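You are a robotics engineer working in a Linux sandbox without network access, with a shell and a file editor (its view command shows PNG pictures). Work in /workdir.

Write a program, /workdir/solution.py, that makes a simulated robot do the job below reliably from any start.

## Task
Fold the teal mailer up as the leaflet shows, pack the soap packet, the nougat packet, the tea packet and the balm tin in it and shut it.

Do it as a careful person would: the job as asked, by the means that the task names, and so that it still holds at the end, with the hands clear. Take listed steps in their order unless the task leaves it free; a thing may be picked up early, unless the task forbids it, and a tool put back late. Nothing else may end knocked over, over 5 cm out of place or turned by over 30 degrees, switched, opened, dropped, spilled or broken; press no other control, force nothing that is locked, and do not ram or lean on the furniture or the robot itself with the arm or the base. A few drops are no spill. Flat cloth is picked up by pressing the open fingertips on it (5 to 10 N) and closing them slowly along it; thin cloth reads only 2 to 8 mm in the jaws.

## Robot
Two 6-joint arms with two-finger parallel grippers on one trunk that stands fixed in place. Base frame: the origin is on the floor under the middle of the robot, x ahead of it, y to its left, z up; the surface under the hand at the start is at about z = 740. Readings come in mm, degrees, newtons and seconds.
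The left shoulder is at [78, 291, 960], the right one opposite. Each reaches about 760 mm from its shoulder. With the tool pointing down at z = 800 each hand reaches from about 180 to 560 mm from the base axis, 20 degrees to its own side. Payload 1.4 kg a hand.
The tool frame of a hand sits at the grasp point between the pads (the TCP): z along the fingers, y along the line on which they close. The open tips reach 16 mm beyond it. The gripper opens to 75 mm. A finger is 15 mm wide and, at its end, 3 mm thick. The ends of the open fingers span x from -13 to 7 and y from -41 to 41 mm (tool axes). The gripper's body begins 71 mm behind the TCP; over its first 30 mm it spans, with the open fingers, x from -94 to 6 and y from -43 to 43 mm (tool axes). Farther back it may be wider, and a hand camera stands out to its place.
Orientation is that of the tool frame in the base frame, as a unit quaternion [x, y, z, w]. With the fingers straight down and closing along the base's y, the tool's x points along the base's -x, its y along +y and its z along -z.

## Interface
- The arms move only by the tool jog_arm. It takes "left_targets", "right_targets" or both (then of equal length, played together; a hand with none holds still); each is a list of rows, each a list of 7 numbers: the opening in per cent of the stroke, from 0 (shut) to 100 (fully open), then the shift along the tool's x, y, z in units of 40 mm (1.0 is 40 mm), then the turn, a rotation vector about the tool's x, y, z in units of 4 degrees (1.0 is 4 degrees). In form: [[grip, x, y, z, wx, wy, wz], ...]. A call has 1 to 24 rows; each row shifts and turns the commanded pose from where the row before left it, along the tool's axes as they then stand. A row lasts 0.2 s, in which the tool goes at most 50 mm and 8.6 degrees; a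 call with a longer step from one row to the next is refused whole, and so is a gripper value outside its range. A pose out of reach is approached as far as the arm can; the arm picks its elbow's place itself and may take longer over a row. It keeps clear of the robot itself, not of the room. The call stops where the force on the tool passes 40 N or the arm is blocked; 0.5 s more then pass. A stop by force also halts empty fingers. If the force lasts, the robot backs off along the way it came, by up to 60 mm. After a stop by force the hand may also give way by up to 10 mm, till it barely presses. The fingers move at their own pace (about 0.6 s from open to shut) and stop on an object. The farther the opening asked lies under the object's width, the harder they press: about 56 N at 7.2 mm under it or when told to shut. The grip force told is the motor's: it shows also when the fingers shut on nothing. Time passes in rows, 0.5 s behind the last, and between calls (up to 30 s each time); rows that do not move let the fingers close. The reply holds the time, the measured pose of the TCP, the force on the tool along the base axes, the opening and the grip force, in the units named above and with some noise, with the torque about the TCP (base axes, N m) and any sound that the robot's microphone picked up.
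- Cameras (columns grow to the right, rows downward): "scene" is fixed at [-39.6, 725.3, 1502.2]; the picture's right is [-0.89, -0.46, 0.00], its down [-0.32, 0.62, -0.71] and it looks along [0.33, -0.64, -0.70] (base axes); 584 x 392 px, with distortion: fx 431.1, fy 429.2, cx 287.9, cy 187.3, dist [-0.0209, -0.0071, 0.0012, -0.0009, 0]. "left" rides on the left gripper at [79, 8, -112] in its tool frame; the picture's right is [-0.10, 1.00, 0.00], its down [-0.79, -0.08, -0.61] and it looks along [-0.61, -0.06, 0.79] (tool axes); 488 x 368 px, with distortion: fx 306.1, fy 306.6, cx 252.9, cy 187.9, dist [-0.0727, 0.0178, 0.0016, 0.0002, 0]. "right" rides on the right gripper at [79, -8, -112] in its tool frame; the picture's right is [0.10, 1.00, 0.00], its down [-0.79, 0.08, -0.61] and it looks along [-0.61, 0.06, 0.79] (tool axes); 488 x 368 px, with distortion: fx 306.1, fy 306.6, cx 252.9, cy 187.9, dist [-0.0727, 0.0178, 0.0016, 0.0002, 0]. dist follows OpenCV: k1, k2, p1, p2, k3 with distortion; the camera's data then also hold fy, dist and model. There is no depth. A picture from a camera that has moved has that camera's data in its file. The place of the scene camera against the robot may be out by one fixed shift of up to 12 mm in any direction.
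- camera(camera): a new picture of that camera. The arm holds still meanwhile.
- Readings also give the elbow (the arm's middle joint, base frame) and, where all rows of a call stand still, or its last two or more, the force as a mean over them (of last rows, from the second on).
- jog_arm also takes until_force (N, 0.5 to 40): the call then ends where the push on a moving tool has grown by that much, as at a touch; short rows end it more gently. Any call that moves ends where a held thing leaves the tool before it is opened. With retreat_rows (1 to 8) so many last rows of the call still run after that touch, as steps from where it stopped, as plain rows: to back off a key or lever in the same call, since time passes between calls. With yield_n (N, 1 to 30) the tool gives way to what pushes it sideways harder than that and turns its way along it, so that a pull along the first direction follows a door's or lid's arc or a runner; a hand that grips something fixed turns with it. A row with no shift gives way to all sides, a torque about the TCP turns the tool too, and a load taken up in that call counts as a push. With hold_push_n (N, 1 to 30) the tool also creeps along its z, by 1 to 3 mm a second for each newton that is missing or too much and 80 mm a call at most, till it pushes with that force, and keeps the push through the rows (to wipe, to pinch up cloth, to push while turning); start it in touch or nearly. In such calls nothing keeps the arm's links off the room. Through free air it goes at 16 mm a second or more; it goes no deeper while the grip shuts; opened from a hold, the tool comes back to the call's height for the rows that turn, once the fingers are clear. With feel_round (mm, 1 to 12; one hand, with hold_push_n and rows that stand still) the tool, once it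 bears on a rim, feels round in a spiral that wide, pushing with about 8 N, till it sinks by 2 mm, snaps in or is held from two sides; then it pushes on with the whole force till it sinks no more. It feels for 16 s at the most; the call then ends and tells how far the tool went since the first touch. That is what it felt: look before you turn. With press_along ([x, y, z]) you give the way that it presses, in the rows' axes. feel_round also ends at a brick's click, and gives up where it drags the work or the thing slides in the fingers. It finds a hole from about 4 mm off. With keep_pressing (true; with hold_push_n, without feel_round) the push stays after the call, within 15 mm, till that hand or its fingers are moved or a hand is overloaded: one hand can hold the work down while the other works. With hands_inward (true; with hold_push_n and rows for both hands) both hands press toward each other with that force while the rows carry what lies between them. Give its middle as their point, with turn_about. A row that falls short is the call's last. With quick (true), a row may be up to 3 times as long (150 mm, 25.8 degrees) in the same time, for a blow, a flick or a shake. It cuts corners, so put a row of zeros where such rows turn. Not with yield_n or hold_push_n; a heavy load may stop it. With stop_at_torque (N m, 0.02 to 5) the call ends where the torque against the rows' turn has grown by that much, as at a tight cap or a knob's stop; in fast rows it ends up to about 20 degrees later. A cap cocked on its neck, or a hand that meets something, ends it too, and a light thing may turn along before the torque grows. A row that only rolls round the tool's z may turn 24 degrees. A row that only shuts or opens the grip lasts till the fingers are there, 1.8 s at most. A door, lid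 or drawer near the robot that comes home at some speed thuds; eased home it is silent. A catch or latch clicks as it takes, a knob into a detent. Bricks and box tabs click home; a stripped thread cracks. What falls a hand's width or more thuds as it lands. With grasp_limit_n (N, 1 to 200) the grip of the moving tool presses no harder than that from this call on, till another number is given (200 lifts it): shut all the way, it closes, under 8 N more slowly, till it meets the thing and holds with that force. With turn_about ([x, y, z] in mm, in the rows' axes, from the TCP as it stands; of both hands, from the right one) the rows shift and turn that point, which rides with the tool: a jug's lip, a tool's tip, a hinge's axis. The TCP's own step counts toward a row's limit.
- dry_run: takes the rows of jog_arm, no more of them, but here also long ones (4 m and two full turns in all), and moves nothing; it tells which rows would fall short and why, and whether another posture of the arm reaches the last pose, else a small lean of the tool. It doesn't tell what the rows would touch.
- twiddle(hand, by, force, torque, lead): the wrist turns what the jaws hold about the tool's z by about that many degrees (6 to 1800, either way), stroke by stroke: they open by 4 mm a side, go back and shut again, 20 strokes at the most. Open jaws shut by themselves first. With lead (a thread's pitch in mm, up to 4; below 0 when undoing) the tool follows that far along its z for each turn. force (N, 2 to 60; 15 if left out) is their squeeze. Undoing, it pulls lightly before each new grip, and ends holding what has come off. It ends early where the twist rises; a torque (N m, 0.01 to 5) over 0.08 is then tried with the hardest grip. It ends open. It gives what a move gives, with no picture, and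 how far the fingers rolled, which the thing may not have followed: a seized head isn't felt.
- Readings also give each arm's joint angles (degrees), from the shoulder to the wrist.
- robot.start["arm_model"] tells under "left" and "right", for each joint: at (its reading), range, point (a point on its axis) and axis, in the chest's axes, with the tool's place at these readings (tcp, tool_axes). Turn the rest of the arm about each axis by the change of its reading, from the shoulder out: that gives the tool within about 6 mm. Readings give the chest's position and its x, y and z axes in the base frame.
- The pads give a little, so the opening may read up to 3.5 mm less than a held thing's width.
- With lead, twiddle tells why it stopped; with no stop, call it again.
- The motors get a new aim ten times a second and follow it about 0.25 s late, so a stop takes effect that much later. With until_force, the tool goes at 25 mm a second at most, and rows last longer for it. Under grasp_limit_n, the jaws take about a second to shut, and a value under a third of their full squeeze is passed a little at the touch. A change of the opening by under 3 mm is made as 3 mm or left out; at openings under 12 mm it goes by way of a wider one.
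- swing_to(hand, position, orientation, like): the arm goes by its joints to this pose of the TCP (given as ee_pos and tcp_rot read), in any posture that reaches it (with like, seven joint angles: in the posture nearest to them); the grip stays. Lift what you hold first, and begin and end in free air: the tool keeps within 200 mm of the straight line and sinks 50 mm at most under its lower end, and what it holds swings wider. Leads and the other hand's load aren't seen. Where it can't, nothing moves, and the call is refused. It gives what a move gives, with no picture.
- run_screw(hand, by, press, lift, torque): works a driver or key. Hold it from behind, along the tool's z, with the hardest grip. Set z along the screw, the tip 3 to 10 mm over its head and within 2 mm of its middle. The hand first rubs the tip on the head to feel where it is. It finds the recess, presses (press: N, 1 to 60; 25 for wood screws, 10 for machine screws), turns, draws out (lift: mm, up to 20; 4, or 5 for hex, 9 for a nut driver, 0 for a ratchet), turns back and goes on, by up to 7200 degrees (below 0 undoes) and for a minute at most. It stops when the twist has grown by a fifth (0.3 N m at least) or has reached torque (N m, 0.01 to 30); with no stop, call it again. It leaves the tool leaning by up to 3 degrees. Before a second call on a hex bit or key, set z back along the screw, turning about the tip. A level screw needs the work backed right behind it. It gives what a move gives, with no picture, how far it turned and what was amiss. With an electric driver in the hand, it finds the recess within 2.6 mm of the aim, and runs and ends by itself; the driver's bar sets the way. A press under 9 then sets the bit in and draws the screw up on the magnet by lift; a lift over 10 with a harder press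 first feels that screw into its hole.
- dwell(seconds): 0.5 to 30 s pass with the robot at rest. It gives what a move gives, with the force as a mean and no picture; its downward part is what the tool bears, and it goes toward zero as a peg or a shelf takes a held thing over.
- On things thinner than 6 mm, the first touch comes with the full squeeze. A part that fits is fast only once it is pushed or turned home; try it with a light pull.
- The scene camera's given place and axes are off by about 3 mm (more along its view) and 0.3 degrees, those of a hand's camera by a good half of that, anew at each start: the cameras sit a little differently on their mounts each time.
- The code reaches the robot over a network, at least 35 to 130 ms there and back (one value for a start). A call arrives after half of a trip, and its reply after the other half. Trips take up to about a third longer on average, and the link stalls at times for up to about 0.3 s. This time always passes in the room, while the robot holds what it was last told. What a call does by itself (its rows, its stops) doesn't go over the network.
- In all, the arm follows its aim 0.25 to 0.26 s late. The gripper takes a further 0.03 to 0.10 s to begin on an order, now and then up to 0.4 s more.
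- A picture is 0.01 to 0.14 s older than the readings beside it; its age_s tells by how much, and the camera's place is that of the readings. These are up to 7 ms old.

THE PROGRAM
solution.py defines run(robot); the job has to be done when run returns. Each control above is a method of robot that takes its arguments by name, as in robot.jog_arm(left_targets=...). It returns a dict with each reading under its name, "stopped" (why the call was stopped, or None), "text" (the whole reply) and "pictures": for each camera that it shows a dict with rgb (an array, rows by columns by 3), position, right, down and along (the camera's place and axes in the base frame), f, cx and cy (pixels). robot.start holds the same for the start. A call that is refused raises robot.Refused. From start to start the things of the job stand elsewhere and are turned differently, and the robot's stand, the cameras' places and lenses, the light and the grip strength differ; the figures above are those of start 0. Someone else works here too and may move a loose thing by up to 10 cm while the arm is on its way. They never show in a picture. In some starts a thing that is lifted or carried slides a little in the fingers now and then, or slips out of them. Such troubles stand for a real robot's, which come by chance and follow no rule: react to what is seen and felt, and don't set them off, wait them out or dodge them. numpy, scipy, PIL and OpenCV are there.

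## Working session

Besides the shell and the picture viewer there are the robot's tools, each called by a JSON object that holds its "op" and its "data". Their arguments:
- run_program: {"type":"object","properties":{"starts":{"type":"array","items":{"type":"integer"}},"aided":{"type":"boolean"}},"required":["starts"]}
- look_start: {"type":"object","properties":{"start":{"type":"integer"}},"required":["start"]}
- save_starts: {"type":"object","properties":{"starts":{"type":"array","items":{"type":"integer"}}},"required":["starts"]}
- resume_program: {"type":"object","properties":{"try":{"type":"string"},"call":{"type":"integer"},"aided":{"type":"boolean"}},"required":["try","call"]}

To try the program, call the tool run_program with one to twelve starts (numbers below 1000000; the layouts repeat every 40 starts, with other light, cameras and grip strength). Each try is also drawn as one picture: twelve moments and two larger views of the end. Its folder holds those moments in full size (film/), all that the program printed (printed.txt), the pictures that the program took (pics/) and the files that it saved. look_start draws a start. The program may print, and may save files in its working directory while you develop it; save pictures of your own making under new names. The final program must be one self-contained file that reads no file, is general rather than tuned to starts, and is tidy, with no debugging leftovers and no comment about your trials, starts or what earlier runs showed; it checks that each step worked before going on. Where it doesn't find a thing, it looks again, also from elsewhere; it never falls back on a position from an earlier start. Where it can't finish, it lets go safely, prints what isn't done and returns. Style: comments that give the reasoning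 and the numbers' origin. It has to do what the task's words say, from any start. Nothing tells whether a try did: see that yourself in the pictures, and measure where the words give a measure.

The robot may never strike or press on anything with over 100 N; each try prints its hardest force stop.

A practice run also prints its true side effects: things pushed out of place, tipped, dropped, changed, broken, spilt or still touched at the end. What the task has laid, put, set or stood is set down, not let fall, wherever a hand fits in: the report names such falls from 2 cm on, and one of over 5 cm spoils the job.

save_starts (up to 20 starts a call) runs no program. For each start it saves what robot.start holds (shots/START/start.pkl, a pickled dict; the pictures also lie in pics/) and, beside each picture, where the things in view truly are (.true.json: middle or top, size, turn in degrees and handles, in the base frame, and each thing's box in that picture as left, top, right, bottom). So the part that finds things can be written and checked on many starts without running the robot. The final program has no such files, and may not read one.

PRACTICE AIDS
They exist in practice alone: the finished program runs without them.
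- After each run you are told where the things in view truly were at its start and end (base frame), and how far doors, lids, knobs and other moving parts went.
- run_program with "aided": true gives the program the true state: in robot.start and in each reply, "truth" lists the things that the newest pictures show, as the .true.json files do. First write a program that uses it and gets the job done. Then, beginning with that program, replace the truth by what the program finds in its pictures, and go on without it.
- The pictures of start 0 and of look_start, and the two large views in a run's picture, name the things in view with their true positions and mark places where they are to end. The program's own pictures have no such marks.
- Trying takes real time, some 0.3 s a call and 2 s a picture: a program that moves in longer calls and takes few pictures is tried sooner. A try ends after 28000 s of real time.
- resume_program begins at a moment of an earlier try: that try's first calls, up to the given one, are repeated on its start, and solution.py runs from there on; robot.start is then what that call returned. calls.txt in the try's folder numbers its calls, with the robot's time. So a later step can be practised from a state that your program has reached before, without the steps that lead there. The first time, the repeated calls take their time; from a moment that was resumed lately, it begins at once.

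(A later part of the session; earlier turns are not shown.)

```bash
cd /workdir && wc -l src/*.py && cat src/g_walls.py
```

```text
   120 src/a_geom.py
   360 src/b_arm.py
   112 src/c_view.py
   133 src/d_blank.py
    91 src/e_model.py
   135 src/ea_table.py
   182 src/f_fold.py
   247 src/g_walls.py
   119 src/h_lid.py
   338 src/i_things.py
   165 src/ia_shove.py
   234 src/j_job.py
    27 src/k_run.py
  2263 total
def rolled_hand(roll, pitch=0.0, toward=180.0):
    """Jaws along the box's x and the gripper's back to the lid; the fingertips are pitched toward
    the lid, which keeps the body off it, and then swung by `roll` toward the middle of the box."""
    return rz(toward - 180) @ ry(roll) @ hand_down(90, pitch, 90)


class Builder(Folder):
    """The steps done with the front wall toward the robot. Each hand works on its own side;
    figures are given for the right one and mirrored for the left."""

    def carry(self, hand, goal, lift=35.0):
        """Take the blank by the top of its standing lid and set it down at `goal`."""
        rig, start = self.rig, self.box
        # The jaws draw the lid upright, wherever it leaned before.
        first, grasp, clear = (self.own(hand, point, hand_down(180, lean, 180)) for point, lean in (
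            (apply(panel_poses(self.angles)["lid"], (35, 216, 0)), 45), ((35, 58, 160), 45), ((115, 45, 232), 35)))
        grasp, clear, back = inv(start) @ grasp, inv(start) @ clear, pose((0, 0, -60))
        # It is turned before it goes forward, so that its side wall swings clear of the leaflet.
        way = [pose(blend(start, goal, moved)[:3, 3] + UP * lift, blend(start, goal, turned)[:3, :3]) @ grasp
               for moved, turned in ((0, 0), (0, 0.33), (0.35, 0.67), (1, 1))]
        rig.travel({hand: start @ clear}, {hand: STROKE})
        rig.move(hand, first @ back, first, pace=15)
        rig.grip(hand, 0)
        note('gripped', rig.gap(hand))
        if rig.gap(hand) < 1:
            raise Trouble("the jaws missed the lid")
        rig.move(hand, start @ grasp, *way, pace=12, spin=4)
        rig.settle(hand, way[-1])
        self.box = goal
        note('carried')
        rig.move(hand, shifted(rig.aim[hand], UP * -lift), pace=8)
        rig.grip(hand, STROKE)
        rig.move(hand, goal @ grasp @ back, goal @ clear, pace=20)
        note('put')

    def stand_by(self, hand, rot, opening):
        """Turn the hand where it can't touch the standing lid."""
        self.rig.travel({hand: self.own(hand, (200, -70, 150), rot)}, {hand: opening})

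    def pin(self, hand, point=(0, 1), gap=44.0, pitch=42.0, tilt=0.0, heading=178.0):
        """Press the floor down from the side. Two spread fingertips also keep it from turning."""
        rot, (x, y) = rx(tilt) @ hand_down(heading, pitch, heading), point
        self.stand_by(hand, rot, gap)
        self.rig.move(hand, self.own(hand, (x + 60, -12, 100), rot), self.own(hand, (x + 10, y / 2, 50), rot))
        self.press(hand, self.own(hand, (x, y, CARD + 5), rot), 28)
        note('pin', self.tip(hand), self.rig.force(hand))

    def pin_upright(self, hand):
        """Press the floor down from above, clear of a raised side wall."""
        rot = rolled_hand(10, 30)
        self.stand_by(hand, rot, 0)
        self.rig.move(hand, self.own(hand, (10, -30, 125), rot), self.own(hand, (10, -5, 45), rot))
        self.press(hand, self.own(hand, (10, 0, CARD + 4), rot), 18)
        note('pin', self.tip(hand), self.rig.force(hand))

    def unpin(self, hand):
        rig = self.rig
        rig.play({hand: [rig.aim[hand]] * 2})
        rig.move(hand, *(shifted(rig.aim[hand], self.way(hand, by)) for by in ((10, -5, 50), (40, -15, 95), (170, -50, 120))),
                 pace=30)

    def front_wall(self, hand, bend=140.0):
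        rig, x, gap = self.rig, 18, 30
        front = Crease(x, -56.4, 90, 58.2)

        def mark(point, lean):
            return self.own(hand, point, rx(lean) @ hand_down(180, 42, 180), gap / 2)

        scoop = [mark((x, -126, 50), 30), mark((x, -124, 18), 33), mark((x, -122, 10), 35), mark((x, -103, 10), 35)]
        sweep = [(mark(front.arc(47, a), 40), self.way(hand, front.normal(a))) for a in np.linspace(24, bend, 15)]
        self.pin(other(hand), (22, 20), 0, 47, 10, 180)
        rig.travel({hand: scoop[0]}, {hand: gap})
        rig.move(hand, scoop[1], pace=20)
        rig.move(hand, *scoop[2:], pace=5)
        note('under', self.tip(hand, -rig.arms[hand].side * gap / 2))
        push, _ = rig.drive(hand, sweep, 1.5, 10, -rig.arms[hand].side * gap / 2)
        note("held")
        rig.robot.dwell(seconds=8)
        rig.back_off(hand, [p for p, _ in sweep[-3:-9:-2]] + [mark((x + 20, -95, 90), 30)], push)
        self.unpin(other(hand))
        note('off')

    def ear(self, hand, end, bend=140.0):
        """Swing the ear of the back (end = 1) or front wall (-1) into the box, and tell whether it went.
        It is pushed low at first, or its wall would lean in and the ear would jam on the card below."""
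        rig = self.rig

        def mark(radius, angle, behind):
            x = radius * cosd(angle) + behind * sind(angle)
            y = behind * cosd(angle) - radius * sind(angle)
            toward = np.interp(angle, (0, 90, 140), (154, 152, 142) if end > 0 else (160, 155, 155))
            return self.own(hand, (95 + x, end * (57 + y), np.interp(angle, (30, 100), (20, 32))),
                            rolled_hand(52, 0, toward))

        start = [mark(75, 0, 28 if end > 0 else 45), mark(39, 0, 33 if end > 0 else 30)]
        sweep = [(mark(39, a, np.interp(a, (100, 140), (9, 5))), self.way(hand, (-sind(a), -end * cosd(a), 0)))
                 for a in np.linspace(0, bend, 11)]
        rig.travel({hand: shifted(start[0], UP * 50)}, {hand: 0})
        rig.move(hand, *start, pace=20)
        push, share = rig.drive(hand, sweep, 0.5, 5)
        note("held", round(share, 2))
        rig.robot.dwell(seconds=4)
        back = [sweep[max(round(share * len(sweep)) - i, 0)][0] for i in (3, 5)]
        rig.back_off(hand, back + [shifted(back[-1], self.way(hand, (60, 0, 50)))], push)
        note('off')
        return share > 0.8

    def prise_side(self, hand):
        side = 1 if hand == RIGHT else -1
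        return self.prise(hand, [Crease(163 * side, 3, 90 + 90 * side, 54)], (25, 18, 32))

    def square(self, hand):
        """Lay the fingers' slanted backs on two ears and draw them together: the long walls stand up.
        A side wall's top lies down only with them at 84 to 91 degrees, as an ear's tip or shoulder is in
        its way otherwise. So they are drawn up to their stop at 92, and let out again by 2 mm each."""
        rig, rot, force = self.rig, hand_down(3, 41, 183), -25 * UP
        self.stand_by(hand, rot, 73)
        rig.move(hand, self.own(hand, (80, -5, 125), rot))
        for y in (-1, 5, 8):
            above = self.own(hand, (80, y, 78), rot)
            rig.move(hand, above, opening=73)
            rig.settle(hand, above, most=10)
            self.press(hand, shifted(rig.aim[hand], UP * -14), 20)
            note('rails', self.tip(hand))
            rows = [shifted(rig.aim[hand], self.way(hand, by)) for by in np.linspace((0, 0, 0), (-8, 0, -6), 8)]
            rig.play({hand: rows}, {hand: np.linspace(73, 43, 8)}, {hand: [force]})
            note('square', self.tip(hand))
            # If the rear finger has slipped down its ear's taper, the hand ends 9 mm or more to the front.
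            if self.tip(hand)[1] > -7.5:
                break
        rig.play({hand: rows[-1:] * 3}, {hand: 47.5}, {hand: [force]})
        note('eased', self.tip(hand))

    def free_outer(self, hand):
        """Bend both ears far in: once the long walls stand, ears that gape hold the outer wall down."""
        rig, rot = self.rig, hand_down(178, 36, 178)
        self.stand_by(hand, rot, 62)
        rig.move(hand, self.own(hand, (150, 0, 115), rot), self.own(hand, (148, 0, 46), rot), pace=20)
        rig.move(hand, self.own(hand, (126, 0, 41), rot), pace=6)
        rig.play({hand: [rig.aim[hand]] * 3}, {hand: [52, 43, 34]})
        inside = self.own(hand, (48, 0, 33), rot)
        rig.move(hand, self.own(hand, (105, 0, 36), rot), inside, pace=6)
        rig.settle(hand, inside, most=10)
        note('ears in', self.tip(hand))
        rig.play({hand: [rig.aim[hand]] * 16}, {hand: [42, 50, 58, 66]})
        note('spread', self.tip(hand))
        rig.move(hand, self.own(hand, (55, 0, 80), rot), self.own(hand, (100, -20, 140), rot), pace=10)
        note('off')

    def side_pose(self, hand, x, z, gap, roll):
        """The hand astride a side wall, with its outer fingertip at x, z."""
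        return self.own(hand, (x, -10, z), rolled_hand(roll, 32), -gap / 2)

    def side_path(self, hand, keys, pace, push=(0, 0, 0)):
        keys = np.array(keys, float)
        rows = [keys[0]]
        for a, b in zip(keys, keys[1:]):
            count = int(np.ceil(np.abs(b - a).max() / pace))
            rows += [a + (b - a) * (i + 1) / count for i in range(count)]
        self.rig.play({hand: [self.side_pose(hand, *row) for row in rows]}, {hand: [row[2] for row in rows]},
                      {hand: [self.way(hand, push)]})
        note('   ', keys[-1], self.tip(hand, self.rig.arms[hand].side * self.rig.gap(hand) / 2).round(), self.rig.gap(hand))

    def outer_wall(self, hand):
        """Get under the prised inner wall and on to the outer wall, and stand that up."""
        self.rig.travel({hand: self.side_pose(hand, 236, 60, 0, 54)}, {hand: 0})
        self.side_path(hand, [(236, 60, 0, 54), (234, 14, 0, 54)], 15)
        self.side_path(hand, [(234, 14, 0, 54), (230, 5, 0, 54), (206, 5, 0, 54)], 5)
        # Along this arc the flap doesn't slide on the finger, and the lowest crease has the most leverage.
        arc = [(101 + 104 * cosd(a), 104 * sind(a), 0, 54) for a in np.linspace(3, 100, 10)]
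        self.side_path(hand, arc, 8)
        self.side_path(hand, arc[:-5:-1] + [(190, 70, 0, 54)], 15)

    def crease_top(self, hand, outer=33.0, short=4.5):
        """The wall's top is a strip 7 mm wide between two creases, and a push would bend only the prised
        one. So the jaws clamp that one flat and turn about the other."""
        rig = self.rig
        axis = np.array([98.3 + 58 * cosd(outer), -10, CARD / 2 + 58 * sind(outer)])

        def mark(angle):
            return self.own(hand, axis + short * ry(-outer - angle)[:, 0], rolled_hand(90 - outer - angle, 32))

        start = shifted(mark(18), self.way(hand, 70 * ry(-outer - 24)[:, 0]))
        rig.travel({hand: start}, {hand: 50})
        rig.move(hand, mark(18), pace=12)
        rig.settle(hand, mark(18), most=10)
        lead = rig.aim[hand][:3, 3] - mark(18)[:3, 3]
        rig.play({hand: [rig.aim[hand]] * 7}, {hand: 0}, grasp_limit_n=30)
        note('clamped', rig.gap(hand), self.tip(hand))
        if rig.gap(hand) < CARD / 2:
            raise Trouble("the jaws missed a side wall")
        rig.move(hand, *(shifted(mark(a), lead) for a in np.linspace(18, 97, 18)), spin=5)
        note('turned', rig.gap(hand), self.tip(hand))
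        rig.move(hand, *(mark(a) for a in np.linspace(97, 58, 8)))
        rig.grip(hand, 30, grasp_limit_n=200)
        rig.move(hand, shifted(mark(64), self.way(hand, 70 * ry(-outer - 64)[:, 0])), pace=20)
        note('off')

    def inner_wall(self, hand):
        """Roll the inner wall over the ears and pinch it against the outer wall."""
        rig = self.rig
        rig.travel({hand: self.side_pose(hand, 215, 95, 36, 40)}, {hand: 36})
        self.side_path(hand, [(215, 95, 36, 40), (200, 36, 36, 54), (175, 33, 36, 54)], 15)
        # The upper finger pushes, on a path that would slide it toward the wall's free edge:
        # its friction then straightens the inner crease and leaves the bend to the other.
        keys = [(156, 39, 36, 54), (134, 48, 36, 52), (115, 52, 36, 45), (102, 54, 36, 30), (102, 49, 36, 15),
                (102, 40, 33, 5), (101, 28, 29, 0), (101, 17, 27, 0)]
        rig.track(hand, [(self.side_pose(hand, *key), key[2]) for key in keys])
        note('down', self.tip(hand, rig.arms[hand].side * rig.gap(hand) / 2))
        # The tabs jam on the floor unless the inner finger lifts them, which a small roll does.
        for roll in (0, 4, 8):
            rig.play({hand: [self.side_pose(hand, 100, 16, 10, roll)] * (3 if roll else 6)}, {hand: 0})
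            note('pinched', roll, rig.gap(hand), self.tip(hand))
            if rig.gap(hand) < 12.5:
                break

    def draw_tabs(self, hand):
        """A light pinch sliding down the wall draws the tabs into their slots. True if they click."""
        rig, clicks = self.rig, self.rig.clicks
        self.side_path(hand, [(101.5, 16, 13, 0), (101.5, 30, 13, 0)], 5)
        rig.play({hand: [self.side_pose(hand, 100, 30, 10, -1)] * 4}, {hand: 0})
        note('again', rig.gap(hand))
        rig.play({hand: [rig.aim[hand]] * 3}, grasp_limit_n=4)
        rows = [self.side_pose(hand, 100, z, 10, roll) for z, roll in zip(np.linspace(29, 11, 12), (0, -2, -2, 0) * 3)]
        rig.play({hand: rows}, pushes={hand: [(0, 0, -f) for f in (2, 4, 6)]})
        note('slid', self.tip(hand), rig.gap(hand))
        rig.play({hand: [self.side_pose(hand, 100, 14, 10, 0)] * 2}, grasp_limit_n=200)
        return rig.clicks > clicks

    def leave_wall(self, hand):
        self.rig.play({hand: [self.rig.aim[hand]] * 4}, {hand: [13, 16, 22, 30]})
        self.rise(hand, 60)
        note('off')

    def seat(self, hand):
        """Press a side wall's top with the fingers' backs: its tabs click home, and the box is held."""
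        rig, rot = self.rig, hand_down(3, 41, 183)
        self.stand_by(hand, rot, 45)
        rig.move(hand, self.own(hand, (130, 0, 90), rot), self.own(hand, (75, 0, 85), rot), pace=20)
        self.press(hand, self.own(hand, (75, 0, 66), rot), 16)
        note('seat', self.tip(hand))

    def lift_off(self, hand):
        rig = self.rig
        rot, (x, y, _) = self.box[:3, :3].T @ rig.aim[hand][:3, :3], apply(inv(self.box) @ rig.aim[hand], (0, 0, TIP))
        rig.play({hand: [rig.aim[hand]] * 2})
        rig.move(hand, self.at((x, y - 10, 125), rot), self.at((-200 * rig.arms[hand].side, -70, 150), rot), pace=30)
```

```bash
cd /workdir && cat src/j_job.py src/k_run.py; cat full.sh mg.sh
```

```text
# ------------------------------------------------------------------ the job

# Hand poses (x, y on the hand's own side, z, heading, lean, direction of the lean) that differ
# enough in every joint to tell the joints' offsets apart, each with the blank in view.
CALIBRATION = [(300, 120, 930, -30, -10, -30), (330, 0, 860, -100, 0, 0), (400, 60, 840, 20, 10, 0),
               (330, 60, 830, -70, 25, -90), (260, 0, 850, -40, 15, 90), (420, -40, 870, -50, 20, -40)]


class Job(Shover):

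    fixed = ()      # the creases that can't move any more

    def find_blank(self):
        rig = self.rig
        views = [View(data, name) for name, data in rig.reading["pictures"].items()]
        for _ in range(4):
            if len(views) == 3:
                self.box, share = search_blank(views)
                note('blank', self.box[:2, 3], round(yaw_of(self.box)), round(share, 2))
                if share > 0.5:
                    return
            self.park(*HANDS)
            views = [rig.look(h) for h in HANDS] + [rig.picture("scene")]
        raise Trouble("the flat mailer isn't to be seen")

    def calibrate(self):
        """Learn where the hands truly are, with the flat blank as the target."""
        rig = self.rig
        for _ in range(3):
            self.find_blank()
            self.stow(*HANDS)
            middle, sightings = apply(self.box, (0, 55, 0)), []
            for hand in HANDS:
                side = rig.arms[hand].side
                for x, y, z, heading, lean, toward in CALIBRATION:
                    wish = np.array([x + np.clip(middle[0] - 388, -20, 50), max(y + 0.7 * middle[1] * side, -70), z])
                    spots = (pose((wish + share * ((340, 200, z) - wish)) * (1, side, 1),
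                                  hand_down(heading * side, lean, toward * side)) for share in np.arange(0, 1, 0.15))
                    spot = next((s for s in spots if rig.ease(hand, [s]) > 1), None)
                    if spot is not None:
                        rig.travel({hand: spot}, {hand: STROKE})
                        view = rig.look(hand)
                        fit = fit_camera(view, inv(self.box) @ view.place)
                        if fit:
                            sightings.append((view, *fit))
                self.stow(hand)
            counts = [sum(s[0].name == hand for s in sightings) for hand in HANDS]
            if min(counts) >= 4:
                self.box, misfit = calibrate(rig, sightings, self.box)
                note('calibrated', counts, round(misfit, 2), self.box[:2, 3], round(yaw_of(self.box), 1))
                if misfit < 1.5:
                    return
            note('again', counts)
        raise Trouble("the hand cameras' pictures of the mailer don't agree")

    def see(self, *doubtful):
        """Measure the mailer's pose and angles, from either side and from either front corner."""
        rig, views = self.rig, []
        middle = apply(self.box, (0, 50 * cosd(min(self.angles["back"], 90)), 20))
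        for x, y in ((np.clip(middle[0], 380, 440), 220), (300, 190)):
            try:
                rig.travel({h: gaze((x, y * rig.arms[h].side, 1010), middle) for h in HANDS}, {h: STROKE for h in HANDS})
            except Trouble as trouble:
                note('TROUBLE see', trouble)
                self.withdraw()
            views += [rig.look(h) for h in HANDS]
        before = self.box, dict(self.angles)
        self.box, self.angles, agreement = fit_mailer(views, self.box, self.angles, doubtful, self.fixed)
        seen(self, views, before, doubtful, agreement)

    def fold(self, name, least, step, tries=4):
        """Repeat a step until a crease is seen to stay folded by so many degrees."""
        def attempt():
            step()
            self.angles[name] = max(self.angles[name], least + 8)

        self.persist(f"the {name} won't stay folded", attempt, lambda: self.angles[name] > least,
                     lambda: self.see(name), tries)

    def prise_up(self, name, step):
        """Repeat a prising until the flap has stayed between the fingers to the end of the roll, or is seen
        to stand high enough for a finger to get under it. A try that slips gives the next a better hold."""
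        kept = []

        def attempt():
            kept.append(step())
            self.angles[name] = max(self.angles[name], 22.0 if kept[-1] else 10.0)

        self.persist(f"the {name} flap won't lift off the table", attempt,
                     lambda: any(kept) or self.angles[name] > 21, lambda: self.see(name), tries=6)

    def lid_hand(self):
        """The hand on the side that the lid is on, or that the mailer has to be turned away from."""
        return LEFT if self.box[1, 1] > 0 else RIGHT

    def stand_back_wall(self):
        hand = self.lid_hand()
        if self.angles["back"] < 20:
            self.prise_up("front", lambda: self.prise_front(other(hand)))
            self.prise_up("tuck", lambda: self.prise_tuck(hand))
        self.fold("back", 72, lambda: self.back_wall(hand))

    def face_robot(self, lift=35.0):
        """Have the mailer stand where every later step is in reach of its hand."""
        goal = flat_pose(np.clip(self.table.far - 125, 438, 445), 0, -90)

        def in_place():
            x, y, _ = self.box[:3, 3] - goal[:3, 3]
            return -10 < x < 16 and abs(y) < 22 and abs(yaw_of(self.box) + 90) < 4.5

        def step():
            self.stow(other(self.lid_hand()))
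            self.carry(self.lid_hand(), goal, lift)

        self.persist("the mailer won't stand facing the robot", step, in_place, self.see)

    def stand_front_wall(self):
        for hand in HANDS:
            self.face_robot()
            self.prise_up(hand + " inner", lambda: self.prise_side(hand))
        self.face_robot()
        self.fold("front", 70, lambda: self.front_wall(LEFT))

    def fold_ears(self):
        for hand in HANDS:
            ears = {f"{hand} back ear": 1, f"{hand} front ear": -1}

            def step():
                self.face_robot()
                self.pin(other(hand))
                self.stand_by(hand, rolled_hand(52, 0, 160), 0)
                for name, end in ears.items():
                    if self.angles[name] < 60:
                        self.angles[name] = 78.0 if self.ear(hand, end) else 15.0
                self.stand_by(hand, rolled_hand(52, 0, 160), 0)
                self.unpin(other(hand))

            self.persist(f"the {hand} ears won't stay folded", step, lambda: min(self.angles[name] for name in ears) >= 60,
                         lambda: self.see(*ears))

    def stand_outer_walls(self):
        for hand in (RIGHT, LEFT):
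            def step():
                self.stand_by(hand, rolled_hand(54, 32), 0)
                self.pin(LEFT) if hand == RIGHT else self.pin_upright(RIGHT)
                self.outer_wall(hand)
                self.stand_by(hand, rolled_hand(54, 32), 0)
                self.unpin(LEFT) if hand == RIGHT else self.lift_off(RIGHT)

            self.face_robot()
            self.fold(hand + " outer", 30, step)

    def is_locked(self, hand):
        outer, top, inner = (self.angles[f"{hand} {part}"] for part in ("outer", "top", "inner"))
        return outer > 80 and top + inner > 150

    def stand_left_wall_again(self):
        """Pressing on the left ears, while the right wall is locked, lays the left wall down."""
        self.face_robot()
        self.seat(RIGHT)
        self.free_outer(LEFT)
        self.stand_by(LEFT, rolled_hand(54, 32), 27)
        self.outer_wall(LEFT)
        self.stand_by(LEFT, rolled_hand(54, 32), 0)
        self.lift_off(RIGHT)

    def lock_side_walls(self):
        creased = set()

        def step():
            hand = LEFT if self.is_locked(RIGHT) else RIGHT
            self.face_robot()
            if hand == RIGHT:
                self.pin_upright(RIGHT)
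                self.square(LEFT)
                self.lift_off(RIGHT)
            else:
                self.fold("left outer", 25, self.stand_left_wall_again)
                self.seat(RIGHT)
            if hand not in creased:
                self.crease_top(hand)
                creased.add(hand)
            self.inner_wall(hand)
            for _ in range(5):
                if self.draw_tabs(hand):
                    break
            self.leave_wall(hand)
            self.seat(hand)
            self.lift_off(other(hand))
            self.lift_off(hand)
            self.angles.update({f"{hand} {part}": 90.0 for part in ("outer", "top", "inner", "front ear", "back ear")},
                               front=90.0, back=90.0)

        self.persist("the side walls won't lock", step, lambda: all(map(self.is_locked, HANDS)),
                     lambda: self.see(*(f"{h} {part}" for h in HANDS for part in ("outer", "top", "inner"))), tries=5)

    def pack_all(self):
        self.fixed = [name for name in HINGES if name.split()[-1] not in ("lid", "tuck", "wing")]
        self.angles.update(dict.fromkeys(self.fixed, 89.5))
        things = sorted(self.things, key=lambda t: list(SLOTS).index(t.name))
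        packed = set()

        def step():
            for thing in things:
                if thing.name not in packed:
                    self.see()
                    self.pack(thing)

        def all_in():
            packed.clear()
            packed.update(self.look_inside())
            return len(packed) == len(things)

        self.persist("not all things are in the mailer", step, all_in, tries=6)

    def fold_wings(self):
        for hand in (RIGHT, LEFT):
            def step():
                self.hold_front(other(hand))
                self.wing(hand)
                self.let_go(other(hand))

            self.face_robot(0)
            self.fold(hand + " wing", 84, step)

    def close_lid(self):
        def bend_tuck():
            self.hold_front(RIGHT)
            self.tuck(LEFT)
            self.let_go(RIGHT)

        self.face_robot(0)
        self.fold("tuck", 50, bend_tuck)
        self.fold("lid", 83, lambda: self.shut(LEFT))
def run(robot):
    job = Job(Rig(robot))
    steps = [("find the mailer", job.calibrate),
             ("move the things out of the way", job.clear_table),
             ("lay the blank ready", job.line_up),
             ("measure it again", job.calibrate),
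             ("stand the back wall up", job.stand_back_wall),
             ("stand the front wall up", job.stand_front_wall),
             ("fold the ears in", job.fold_ears),
             ("stand the outer side walls up", job.stand_outer_walls),
             ("lock the inner walls", job.lock_side_walls),
             ("pack the four things", job.pack_all),
             ("fold the lid's wings", job.fold_wings),
             ("shut the lid", job.close_lid)]
    for index, (_, step) in enumerate(steps):
        # Each step looks at what is done already, so it can be begun a second time.
        for _ in range(2):
            try:
                step()
                break
            except Trouble as trouble:
                why = str(trouble)
                job.withdraw()
        else:
            print(f"Stopped because {why}. Not done: {', '.join(what for what, _ in steps[index:])}.")
            return
    print("The mailer is folded, packed and shut.")
cat > /workdir/solution.py <<EOT
import sys;sys.path.insert(0,'/workdir')
from dev import *
@guarded
def run(robot):
    stages(Job(fresh(robot)),0${1:+,$1})
EOT
# mg.sh end 'pre-code' run:ck ...  -> solution.py resuming at whichever checkpoint matches
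end=$1; pre=$2; shift; shift
cat > /workdir/solution.py <<EOT
import sys;sys.path.insert(0,'/workdir')
import dev
from dev import *
@guarded
def run(robot):
    F,k=auto(robot,*'$*'.split())
    $pre
    stages(F,k,$end)
EOT
for c in "$@"; do grep -H "== ck ${c#*:} " /workdir/runs/${c%:*}*/log.txt | sed 's#/workdir/runs/##; s#/log.txt:==##'; done
```

```bash
cd /workdir && cat src/a_geom.py src/b_arm.py
```

```text
import re
from contextlib import suppress
from itertools import product

import numpy as np
import cv2
from scipy.optimize import least_squares
from scipy.spatial.transform import Rotation

LEFT, RIGHT = "left", "right"
HANDS = (LEFT, RIGHT)
TABLE = 740.0
UP = np.array([0.0, 0.0, 1.0])
CAMERA = np.array([79.0, 0.0, -112.0])      # a hand camera's place in the tool frame


class Trouble(Exception):
    """A step could not be done, or did not hold."""


# ---------------------------------------------------------------- geometry

def unit(v):
    v = np.asarray(v, float)
    return v / np.linalg.norm(v)


def turn(axis, degrees):
    """Rotation matrix about a unit axis."""
    x, y, z = axis
    k = np.array([[0, -z, y], [z, 0, -x], [-y, x, 0.0]])
    a = np.radians(degrees)
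    return np.eye(3) + np.sin(a) * k + (1 - np.cos(a)) * k @ k


def rx(degrees):
    return turn((1, 0, 0), degrees)


def ry(degrees):
    return turn((0, 1, 0), degrees)


def rz(degrees):
    return turn((0, 0, 1), degrees)


def from_rotvec(degrees):
    angle = np.linalg.norm(degrees)
    return turn(np.asarray(degrees) / angle, angle) if angle > 1e-9 else np.eye(3)


def rotvec(rot):
    return np.degrees(cv2.Rodrigues(np.ascontiguousarray(rot))[0].ravel())


def pose(position=(0, 0, 0), rot=np.eye(3)):
    t = np.eye(4)
    t[:3, :3], t[:3, 3] = rot, position
    return t


def inv(t):
    return pose(-t[:3, :3].T @ t[:3, 3], t[:3, :3].T)


def apply(t, points):
    return np.asarray(points, float) @ t[:3, :3].T + t[:3, 3]


def shifted(t, by):
    return pose(t[:3, 3] + by, t[:3, :3])


def wrap(degrees):
    return (degrees + 180) % 360 - 180


def yaw_of(t):
    return np.degrees(np.arctan2(t[1, 0], t[0, 0]))


def cosd(a):
    return np.cos(np.radians(a))


def sind(a):
    return np.sin(np.radians(a))


def blend(a, b, share):
    """The pose that share of the way from a to b."""
    spin = rotvec(a[:3, :3].T @ b[:3, :3])
    return pose(a[:3, 3] + share * (b[:3, 3] - a[:3, 3]), a[:3, :3] @ from_rotvec(spin * share))


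def apart(a, b):
    """Distance (mm) and angle (degrees) between two poses."""
    return np.linalg.norm(a[:3, 3] - b[:3, 3]), np.linalg.norm(rotvec(a[:3, :3].T @ b[:3, :3]))


def hand_down(heading, lean=0.0, toward=0.0):
    """Tool axes with the fingers down and the gripper's back (its -x) facing `heading`;
    then the fingertips are swung by `lean` degrees to the direction `toward`."""
    return turn((sind(toward), -cosd(toward), 0), lean) @ rz(heading) @ np.diag([-1.0, 1, -1])


def bearing(v):
    return np.degrees(np.arctan2(v[1], v[0]))


def gaze(position, target):
    """The tool pose at `position` from which the hand's camera sees `target` above the fingers,
    that is 24 degrees from the tool's z toward the gripper's back."""
    rot = hand_down(0)
    for _ in range(4):
        sight = np.subtract(target, position) - rot @ CAMERA
        slant = np.degrees(np.arctan2(np.hypot(*sight[:2]), -sight[2]))
        rot = hand_down(bearing(sight), slant - 24, bearing(sight))
    return pose(position, rot)
# -------------------------------------------------------------------- arms

JOINTS = [0, 1, 3, 4, 5, 6]     # the third of the seven listed joints is a fixed dummy
TIP = 16.0                      # the fingertips reach this far beyond the TCP
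STROKE = 75.0
# Degrees by which each joint yields per N m of gravity load without its motor
# noticing, and rough link masses (kg) for that load; both fitted to camera measurements.
SAG = np.array([0.0, 0.06, 0.12, 0.7, 0.5, 0.0])
MASSES = (1.2, 1.0, 0.45, 0.4, 0.9)
# The motors hold their aim like springs (N m per radian, from force against lag).
STIFFNESS = np.array([80.0, 80.0, 80.0, 11.0, 10.0, 10.0])
FLEX = 0.6                      # mm a newton by which links and gears give unseen by the motors
# Corners of the gripper's body and the hand camera (tool frame).
HULL = np.array([(x, y, z) for x in (-94, 6) for y in (-43, 43) for z in (-71, -101)] + [(95, 0, -112)]
                + [(-44 + x, y, -170) for x, y in ((34, 0), (-34, 0), (0, 34), (0, -34))], float)
# The robot's own collision check, as dry_run shows it: balls on the hand (x, y, z, radius) keep out of the
# plate that carries the arms (its front, side and top) and out of each arm's foot (its radius and top).
BALLS = np.array([(x, y * side, z, radius) for side in (-1, 1) for x, y, z, radius in (
    (-78, 28, -84, 23), (-10, 39, -53, 39), (91, 13, -119, 17), (-8, 34, -6, 31), (-80, 47, -60, 30), (-44, 0, -170, 34))], float)
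PLATE, FOOT = np.array([150.0, 422.0, 851.0]), np.array([48.0, 985.0])


def jog_rows(poses, opening):
    """The rows that lead from each commanded pose to the next, in the robot's units."""
    steps = [inv(a) @ b for a, b in zip(poses, poses[1:])]
    grip = float(np.clip(100 * opening / STROKE, 0, 100))
    return [[grip, *(s[:3, 3] / 40).tolist(), *(rotvec(s[:3, :3]) / 4).tolist()] for s in steps]


class Arm:
    """Kinematics of one arm, with the joint offsets that separate its readings from the truth."""

    def __init__(self, start, hand):
        model = start["arm_model"][hand]
        chest = np.array(start["chest position"], float)
        self.hand = hand
        self.side = 1 if hand == LEFT else -1
        self.rest = np.array(model["at"], float)[JOINTS]
        self.low, self.high = np.array(model["range"], float)[JOINTS].T
        self.points = np.array(model["point"], float)[JOINTS] + chest
        self.axes = np.array([unit(a) for a in np.array(model["axis"])[JOINTS]])
        tool = Rotation.from_matrix(np.array(model["tool_axes"]).T).as_matrix()
        self.tool = pose(np.array(model["tcp"]) + chest, tool)
        self.offsets = np.zeros(6)
        self.mount = np.eye(4)      # error of the camera's seat on the hand

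    def chain(self, q):
        """Tool pose, and a point and the axis of each joint, at joint angles q."""
        rot, shift = np.eye(3), np.zeros(3)
        points, axes = np.empty((6, 3)), np.empty((6, 3))
        for i in range(6):
            points[i], axes[i] = rot @ self.points[i] + shift, rot @ self.axes[i]
            rot = rot @ turn(self.axes[i], q[i] - self.rest[i])
            shift = points[i] - rot @ self.points[i]
        return pose(shift, rot) @ self.tool, points, axes

    def forward(self, q):
        return self.chain(q)[0]

    def solve(self, target, q):
        """Joint angles nearest to q for a tool pose, and the miss in mm (1 degree counts 3.5 mm)."""
        q = np.array(q, float)
        for _ in range(40):
            tool, points, axes = self.chain(q)
            spin = np.radians(rotvec(target[:3, :3] @ tool[:3, :3].T))
            miss = np.r_[target[:3, 3] - tool[:3, 3], 200 * spin]
            if np.linalg.norm(miss) < 0.05:
                break
            jac = np.vstack([np.cross(axes, tool[:3, 3] - points).T, 200 * axes.T])
            step = np.degrees(np.linalg.solve(jac.T @ jac + 25 * np.eye(6), jac.T @ miss))
            q = np.clip(q + step * min(1, 20 / np.abs(step).max()), self.low, self.high)
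        return q, np.linalg.norm(miss)

    def sag(self, q):
        tool, points, axes = self.chain(q)
        centres = [(points[1] + points[2]) / 2, (points[2] + points[3]) / 2, points[3], points[4],
                   apply(tool, (-40, 0, -110))]
        torque = np.zeros(6)
        for centre, mass, carried_by in zip(centres, MASSES, (2, 3, 3, 4, 6)):
            moment = np.cross(centre - points[:carried_by], (0, 0, -9.81e-3 * mass))
            torque[:carried_by] += (moment * axes[:carried_by]).sum(1)
        return SAG * torque

    def error(self, q):
        """The rigid motion that takes the pose read at q to the true one."""
        return self.forward(q + self.offsets + self.sag(q)) @ inv(self.forward(q))

    def give(self, q, push):
        """Degrees by which the joints lag their aim while the tool exerts `push`: a force in the
        base frame, at the fingertips or at the place along the jaws' line that a fourth number gives."""
        tool, points, axes = self.chain(q)
        at = apply(tool, (0, push[3] if len(push) > 3 else 0, TIP))
        torque = np.cross(axes, at - points) @ push[:3] / 1000
        return np.degrees(torque / STIFFNESS)

    def yielding(self, q, way, jaw=0.0):
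        """By how much (mm, base frame) the fingertip lags its aim for each newton that it pushes this way."""
        tip = (0, jaw, TIP)
        return apply(self.forward(q + self.give(q, (*way, jaw))), tip) - apply(self.forward(q), tip) + FLEX * way

    def command_for(self, target, q, push=None):
        """The pose to ask for so that the tool truly comes to `target` and pushes there with the
        force `push`; the joint angles asked; the miss."""
        bias = self.offsets + self.sag(q)
        true_q, miss = self.solve(target, q + bias)
        q = true_q - self.offsets - self.sag(true_q - bias)
        if push is not None:
            q = q + self.give(q, push)
        return self.forward(q), q, miss

    def posture(self, target):
        """Joint angles for a true pose, whatever the arm's present ones; None if out of reach."""
        bearing = np.degrees(np.arctan2(target[1, 3] - self.points[0, 1], target[0, 3] - self.points[0, 0]))
        for roll in (0, -80, 80):
            _, q, miss = self.command_for(target, np.array([-bearing, 40, 85, 45, 90, roll]))
            if miss < 0.5:
                return q
        return None

    def clearance(self, command):
        """How far (mm) the hand is from the robot's body."""
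        x, y, z = apply(command, BALLS[:, :3]).T
        beyond = (np.c_[x, np.abs(y), z] - PLATE, np.c_[np.hypot(x - self.points[0, 0], y - self.points[0, 1]), z] - FOOT)
        return min((np.linalg.norm(np.maximum(b, 0), axis=1) - BALLS[:, 3]).min() for b in beyond)

    def margin(self, q):
        """Degrees left to the nearest joint limit. The elbow is straight at 14, not at its limit."""
        return min((q - self.low).min(), (self.high - q).min(), q[2] - 24)


class Rig:
    """The robot's controls in terms of true tool poses."""

    carrying = False
    clicks = 0
    stop = ""       # why the last move was stopped

    def __init__(self, robot):
        self.robot = robot
        self.reading = robot.start
        self.arms = {h: Arm(robot.start, h) for h in HANDS}
        self.command = {h: self.read_pose(h) for h in HANDS}
        self.opening = {h: self.reading[h + "_opening"] for h in HANDS}
        self.aim = {h: self.where(h) for h in HANDS}

    def read_pose(self, hand):
        rot = Rotation.from_quat(self.reading[hand + "_tcp_rot"]).as_matrix()
        return pose(self.reading[hand + "_ee_pos"], rot)

    def joints(self, hand):
        return np.array(self.reading[hand + "_joint angles"], float)[JOINTS]

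    def where(self, hand):
        return self.arms[hand].error(self.joints(hand)) @ self.read_pose(hand)

    def force(self, hand):
        return np.array(self.reading[hand + "_force"], float)

    def gap(self, hand):
        return self.reading[hand + "_opening"]

    @staticmethod
    def steps(first, waypoints, pace=40.0, spin=7.5):
        """One pose a row along straight legs; a row may take 50 mm and 8.6 degrees at the most."""
        rows = []
        for point in waypoints:
            distance, angle = apart(first, point)
            count = max(1, int(np.ceil(max(distance / pace, angle / spin) - 1e-6)))
            rows += [blend(first, point, (i + 1) / count) for i in range(count)]
            first = point
        return rows

    def trace(self, hand, rows, q=None, pushes=None, room=8.0):
        """Commands and joint angles for true poses, or None where the arm can't follow them."""
        arm = self.arms[hand]
        q = self.joints(hand) if q is None else q
        commands, angles = [], []
        for i, row in enumerate(rows):
            command, q, miss = arm.command_for(row, q, None if pushes is None else pushes[min(i, len(pushes) - 1)])
            if miss > 0.5 or arm.margin(q) < 0.5 or arm.clearance(command) < room:
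                return None
            commands.append(command)
            angles.append(q)
        return commands, angles

    def play(self, paths, openings=None, pushes=None, **options):
        """Run true poses, one a row, for one hand or both. False if the call was stopped."""
        count = max(len(p) for p in paths.values())
        plan = {}
        for hand, path in paths.items():
            path = list(path) + [path[-1]] * (count - len(path))
            traced = self.trace(hand, path, pushes=(pushes or {}).get(hand), room=-6)
            if traced is None:
                raise Trouble(f"the {hand} arm can't reach where it has to go")
            gaps = list(np.atleast_1d((openings or {}).get(hand, self.opening[hand])))
            plan[hand] = list(zip(path, traced[0], gaps + [gaps[-1]] * (count - len(gaps))))
        done = 0
        while done < count:
            rows, ends, command = {hand: [] for hand in plan}, [], dict(self.command)
            for i in range(done, count):
                # A change of push moves the command too, which can make a row longer than allowed.
                parts = max(len(self.steps(command[h], [plan[h][i][1]], 49, 8.4)) for h in plan)
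                if len(ends) + parts > 24:
                    break
                ends += [i] * parts
                for hand in plan:
                    marks = [blend(command[hand], plan[hand][i][1], k / parts) for k in range(parts + 1)]
                    rows[hand] += jog_rows(marks, plan[hand][i][2])
                    command[hand] = marks[-1]
            try:
                self.reading = self.robot.jog_arm(**{h + "_targets": r for h, r in rows.items()}, **options)
            except self.robot.Refused as refusal:
                raise Trouble(f"a move was refused: {refusal}") from None
            self.clicks += sum(line.count("click") for line in self.reading["text"].splitlines() if "heard" in line)
            done = ends[-1] + 1
            for hand in plan:
                self.aim[hand], self.command[hand], self.opening[hand] = plan[hand][done - 1]
            self.stop = why = self.reading["stopped"] or ""
            if why or "out of reach" in self.reading["text"]:
                # A springy flap that touches both fingers and gives way counts as a lost hold.
                row = re.search(r"row (\d+)", why)
                harmless = "left the tool" in why and not self.carrying
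                # A stop sets the commands of both hands back to poses that aren't told.
                for hand in sorted(HANDS, key=lambda h: h in plan):
                    if hand in plan or not harmless:
                        self.command[hand], self.aim[hand] = self.read_pose(hand), self.where(hand)
                    self.restate(hand)
                if not harmless:
                    return False
                if row:
                    done = max(ends[min(int(row[1]), len(ends)) - 1], ends[0] + (ends[0] < count - 1))
        return True

    def restate(self, hand):
        command = self.command[hand]
        with suppress(self.robot.Refused):
            self.reading = self.robot.swing_to(hand=hand, position=command[:3, 3].tolist(),
                                               orientation=Rotation.from_matrix(command[:3, :3]).as_quat().tolist(),
                                               like=list(self.reading[hand + "_joint angles"]))

    def move(self, hand, *waypoints, pace=40.0, spin=7.5, opening=None, **options):
        rows = self.steps(self.aim[hand], waypoints, pace, spin)
        return self.play({hand: rows}, None if opening is None else {hand: opening}, **options)

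    def ease(self, hand, waypoints, pushes=None):
        """The least joint margin along these poses; -1 if the arm can't take them all."""
        q = self.arms[hand].posture(waypoints[0])
        traced = None if q is None else self.trace(hand, waypoints, q, pushes)
        return -1 if traced is None else min(self.arms[hand].margin(q) for q in traced[1])

    def route(self, hand, goal):
        """Rows to a pose in free air. The position goes straight, but the turn follows the joints,
        since the shortest turn may lie beyond the wrist's range."""
        arm, start = self.arms[hand], self.aim[hand]
        first, last = self.joints(hand), arm.posture(goal)
        if last is None:
            raise Trouble(f"the {hand} arm can't reach where it has to go")
        count = int(max(np.abs(last - first).max() / 6.5, apart(start, goal)[0] / 36, apart(start, goal)[1] / 6.5)) + 1
        shares = np.arange(1, count + 1) / count
        swung = [arm.error(q) @ arm.forward(q) for q in first + shares[:, None] * (last - first)]
        straight = [pose(blend(start, goal, s)[:3, 3], t[:3, :3]) for s, t in zip(shares, swung)]
        swung = [shifted(t, (0, 0, max(0, s[2, 3] - t[2, 3]))) for s, t in zip(straight, swung)]
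        # Close to the robot's body the way has to bow out.
        for bow in (0, 30, 60):
            for rows in (straight, swung):
                rows = [shifted(row, (bow * min(1, 2 * sind(180 * s)), 0, 0)) for s, row in zip(shares, rows)]
                if self.trace(hand, rows, room=3) is not None:
                    return rows
        return swung

    def allows(self, hand, poses):
        """Whether the robot's own check, which knows the shape of its body, lets a hand travel
        to the first of these poses and go on through the others."""
        traced = self.trace(hand, self.route(hand, poses[0]) + poses[1:], room=0)
        if traced is None:
            return False
        commands = traced[0][::-1][::len(traced[0]) // 24 + 1][::-1]
        with suppress(self.robot.Refused):
            rows = jog_rows([self.command[hand], *commands], STROKE)
            return "fall short" not in self.robot.dry_run(**{hand + "_targets": rows})["text"]
        return False

    def travel(self, goals, openings=None):
        """Go to poses in free air. A row that falls a little short, close to the robot's body, does no harm."""
        for _ in range(3):
            if self.play({h: self.route(h, goal) for h, goal in goals.items()}, openings):
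                return
            if self.stop:
                break
        raise Trouble("an arm was stopped on its way")

    def settle(self, hand, target, rounds=2, most=25.0):
        """Make up for the lag that friction and load leave between the aim and the hand."""
        for _ in range(rounds):
            lag = apply(target, (0, 0, TIP)) - apply(self.where(hand), (0, 0, TIP))
            lead = self.aim[hand][:3, 3] + lag - target[:3, 3]
            if np.linalg.norm(lag) < 1.2 or np.linalg.norm(lead) > most:
                break
            self.play({hand: [shifted(self.aim[hand], lag)] * 2})

    def drive(self, hand, marks, force, most, jaw=0.0):
        """Go through close (pose, direction) marks against a flap that resists along those directions.
        The arm gives 2 to 11 mm a newton, so each step is led by the force that the last lag showed.
        Gives the last push, and the share of the marks that were reached."""
        arm, tip = self.arms[hand], (0, jaw, TIP)
        for reached, (mark, way) in enumerate(list(marks) + [marks[-1]]):
            for _ in range(5):
                push, target = force * way, shifted(mark, way * force * FLEX)
                if not self.play({hand: self.steps(self.aim[hand], [target], 12)}, pushes={hand: [(*push, jaw)]}):
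                    raise Trouble("a flap is stuck")
                soft = arm.yielding(self.joints(hand), way, jaw)
                lag = apply(target, tip) - apply(self.where(hand), tip)
                if DEBUG: note('d%.1f' % force, *lag.round().astype(int), end=' ')
                force = float(np.clip(force + lag @ soft / (soft @ soft + 2), 0, most))
                if lag @ way < 6:
                    break
            else:
                break
        return push, reached / len(marks)

    def track(self, hand, marks, most=45.0):
        """Go through close (pose, opening) marks under a load whose direction isn't known:
        the lag that is left at each mark is added to the lead of the next aim."""
        lead = np.zeros(3)
        for mark, opening in marks:
            for _ in range(4):
                # Should the flap slip away, the hand must not strike the table.
                lead[2] = max(lead[2], TABLE - 6 - apply(mark, (0, 0, TIP))[2])
                rows = self.steps(self.aim[hand], [shifted(mark, lead)], 8, 4)
                if not self.play({hand: rows}, {hand: np.linspace(self.opening[hand], opening, len(rows) + 1)[1:]}):
                    raise Trouble("a flap is stuck")
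                lag = apply(mark, (0, 0, TIP)) - apply(self.where(hand), (0, 0, TIP))
                if DEBUG: note('t', *lag.round().astype(int), end=' ')
                lead = lead + 0.9 * lag
                lead *= most / max(most, np.linalg.norm(lead))
                if np.linalg.norm(lag) < 4.5:
                    break
            if DEBUG: note('lead', lead.round())

    def back_off(self, hand, waypoints, push, pace=15.0):
        """Leave a loaded pose, dropping the push over the first rows."""
        rows = self.steps(self.aim[hand], waypoints, pace)
        self.play({hand: rows}, pushes={hand: [push * share for share in (0.75, 0.5, 0.25, 0)]})

    def grip(self, hand, opening, **options):
        return self.play({hand: [self.aim[hand]]}, {hand: opening}, **options)

    def picture(self, camera):
        view = View(self.robot.camera(camera=camera)["pictures"][camera], camera)
        if camera in HANDS:
            view.q, view.tool = self.joints(camera), self.read_pose(camera)
            view.seat = inv(view.tool) @ view.place
            view.place = self.where(camera) @ view.seat @ self.arms[camera].mount
            view.hide(self.where(camera), self.gap(camera))
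        return view

    def look(self, hand):
        """A hand's picture once the arm has come to rest, as a picture is older than the readings."""
        self.reading = self.robot.dwell(seconds=0.5)
        return self.picture(hand)
```

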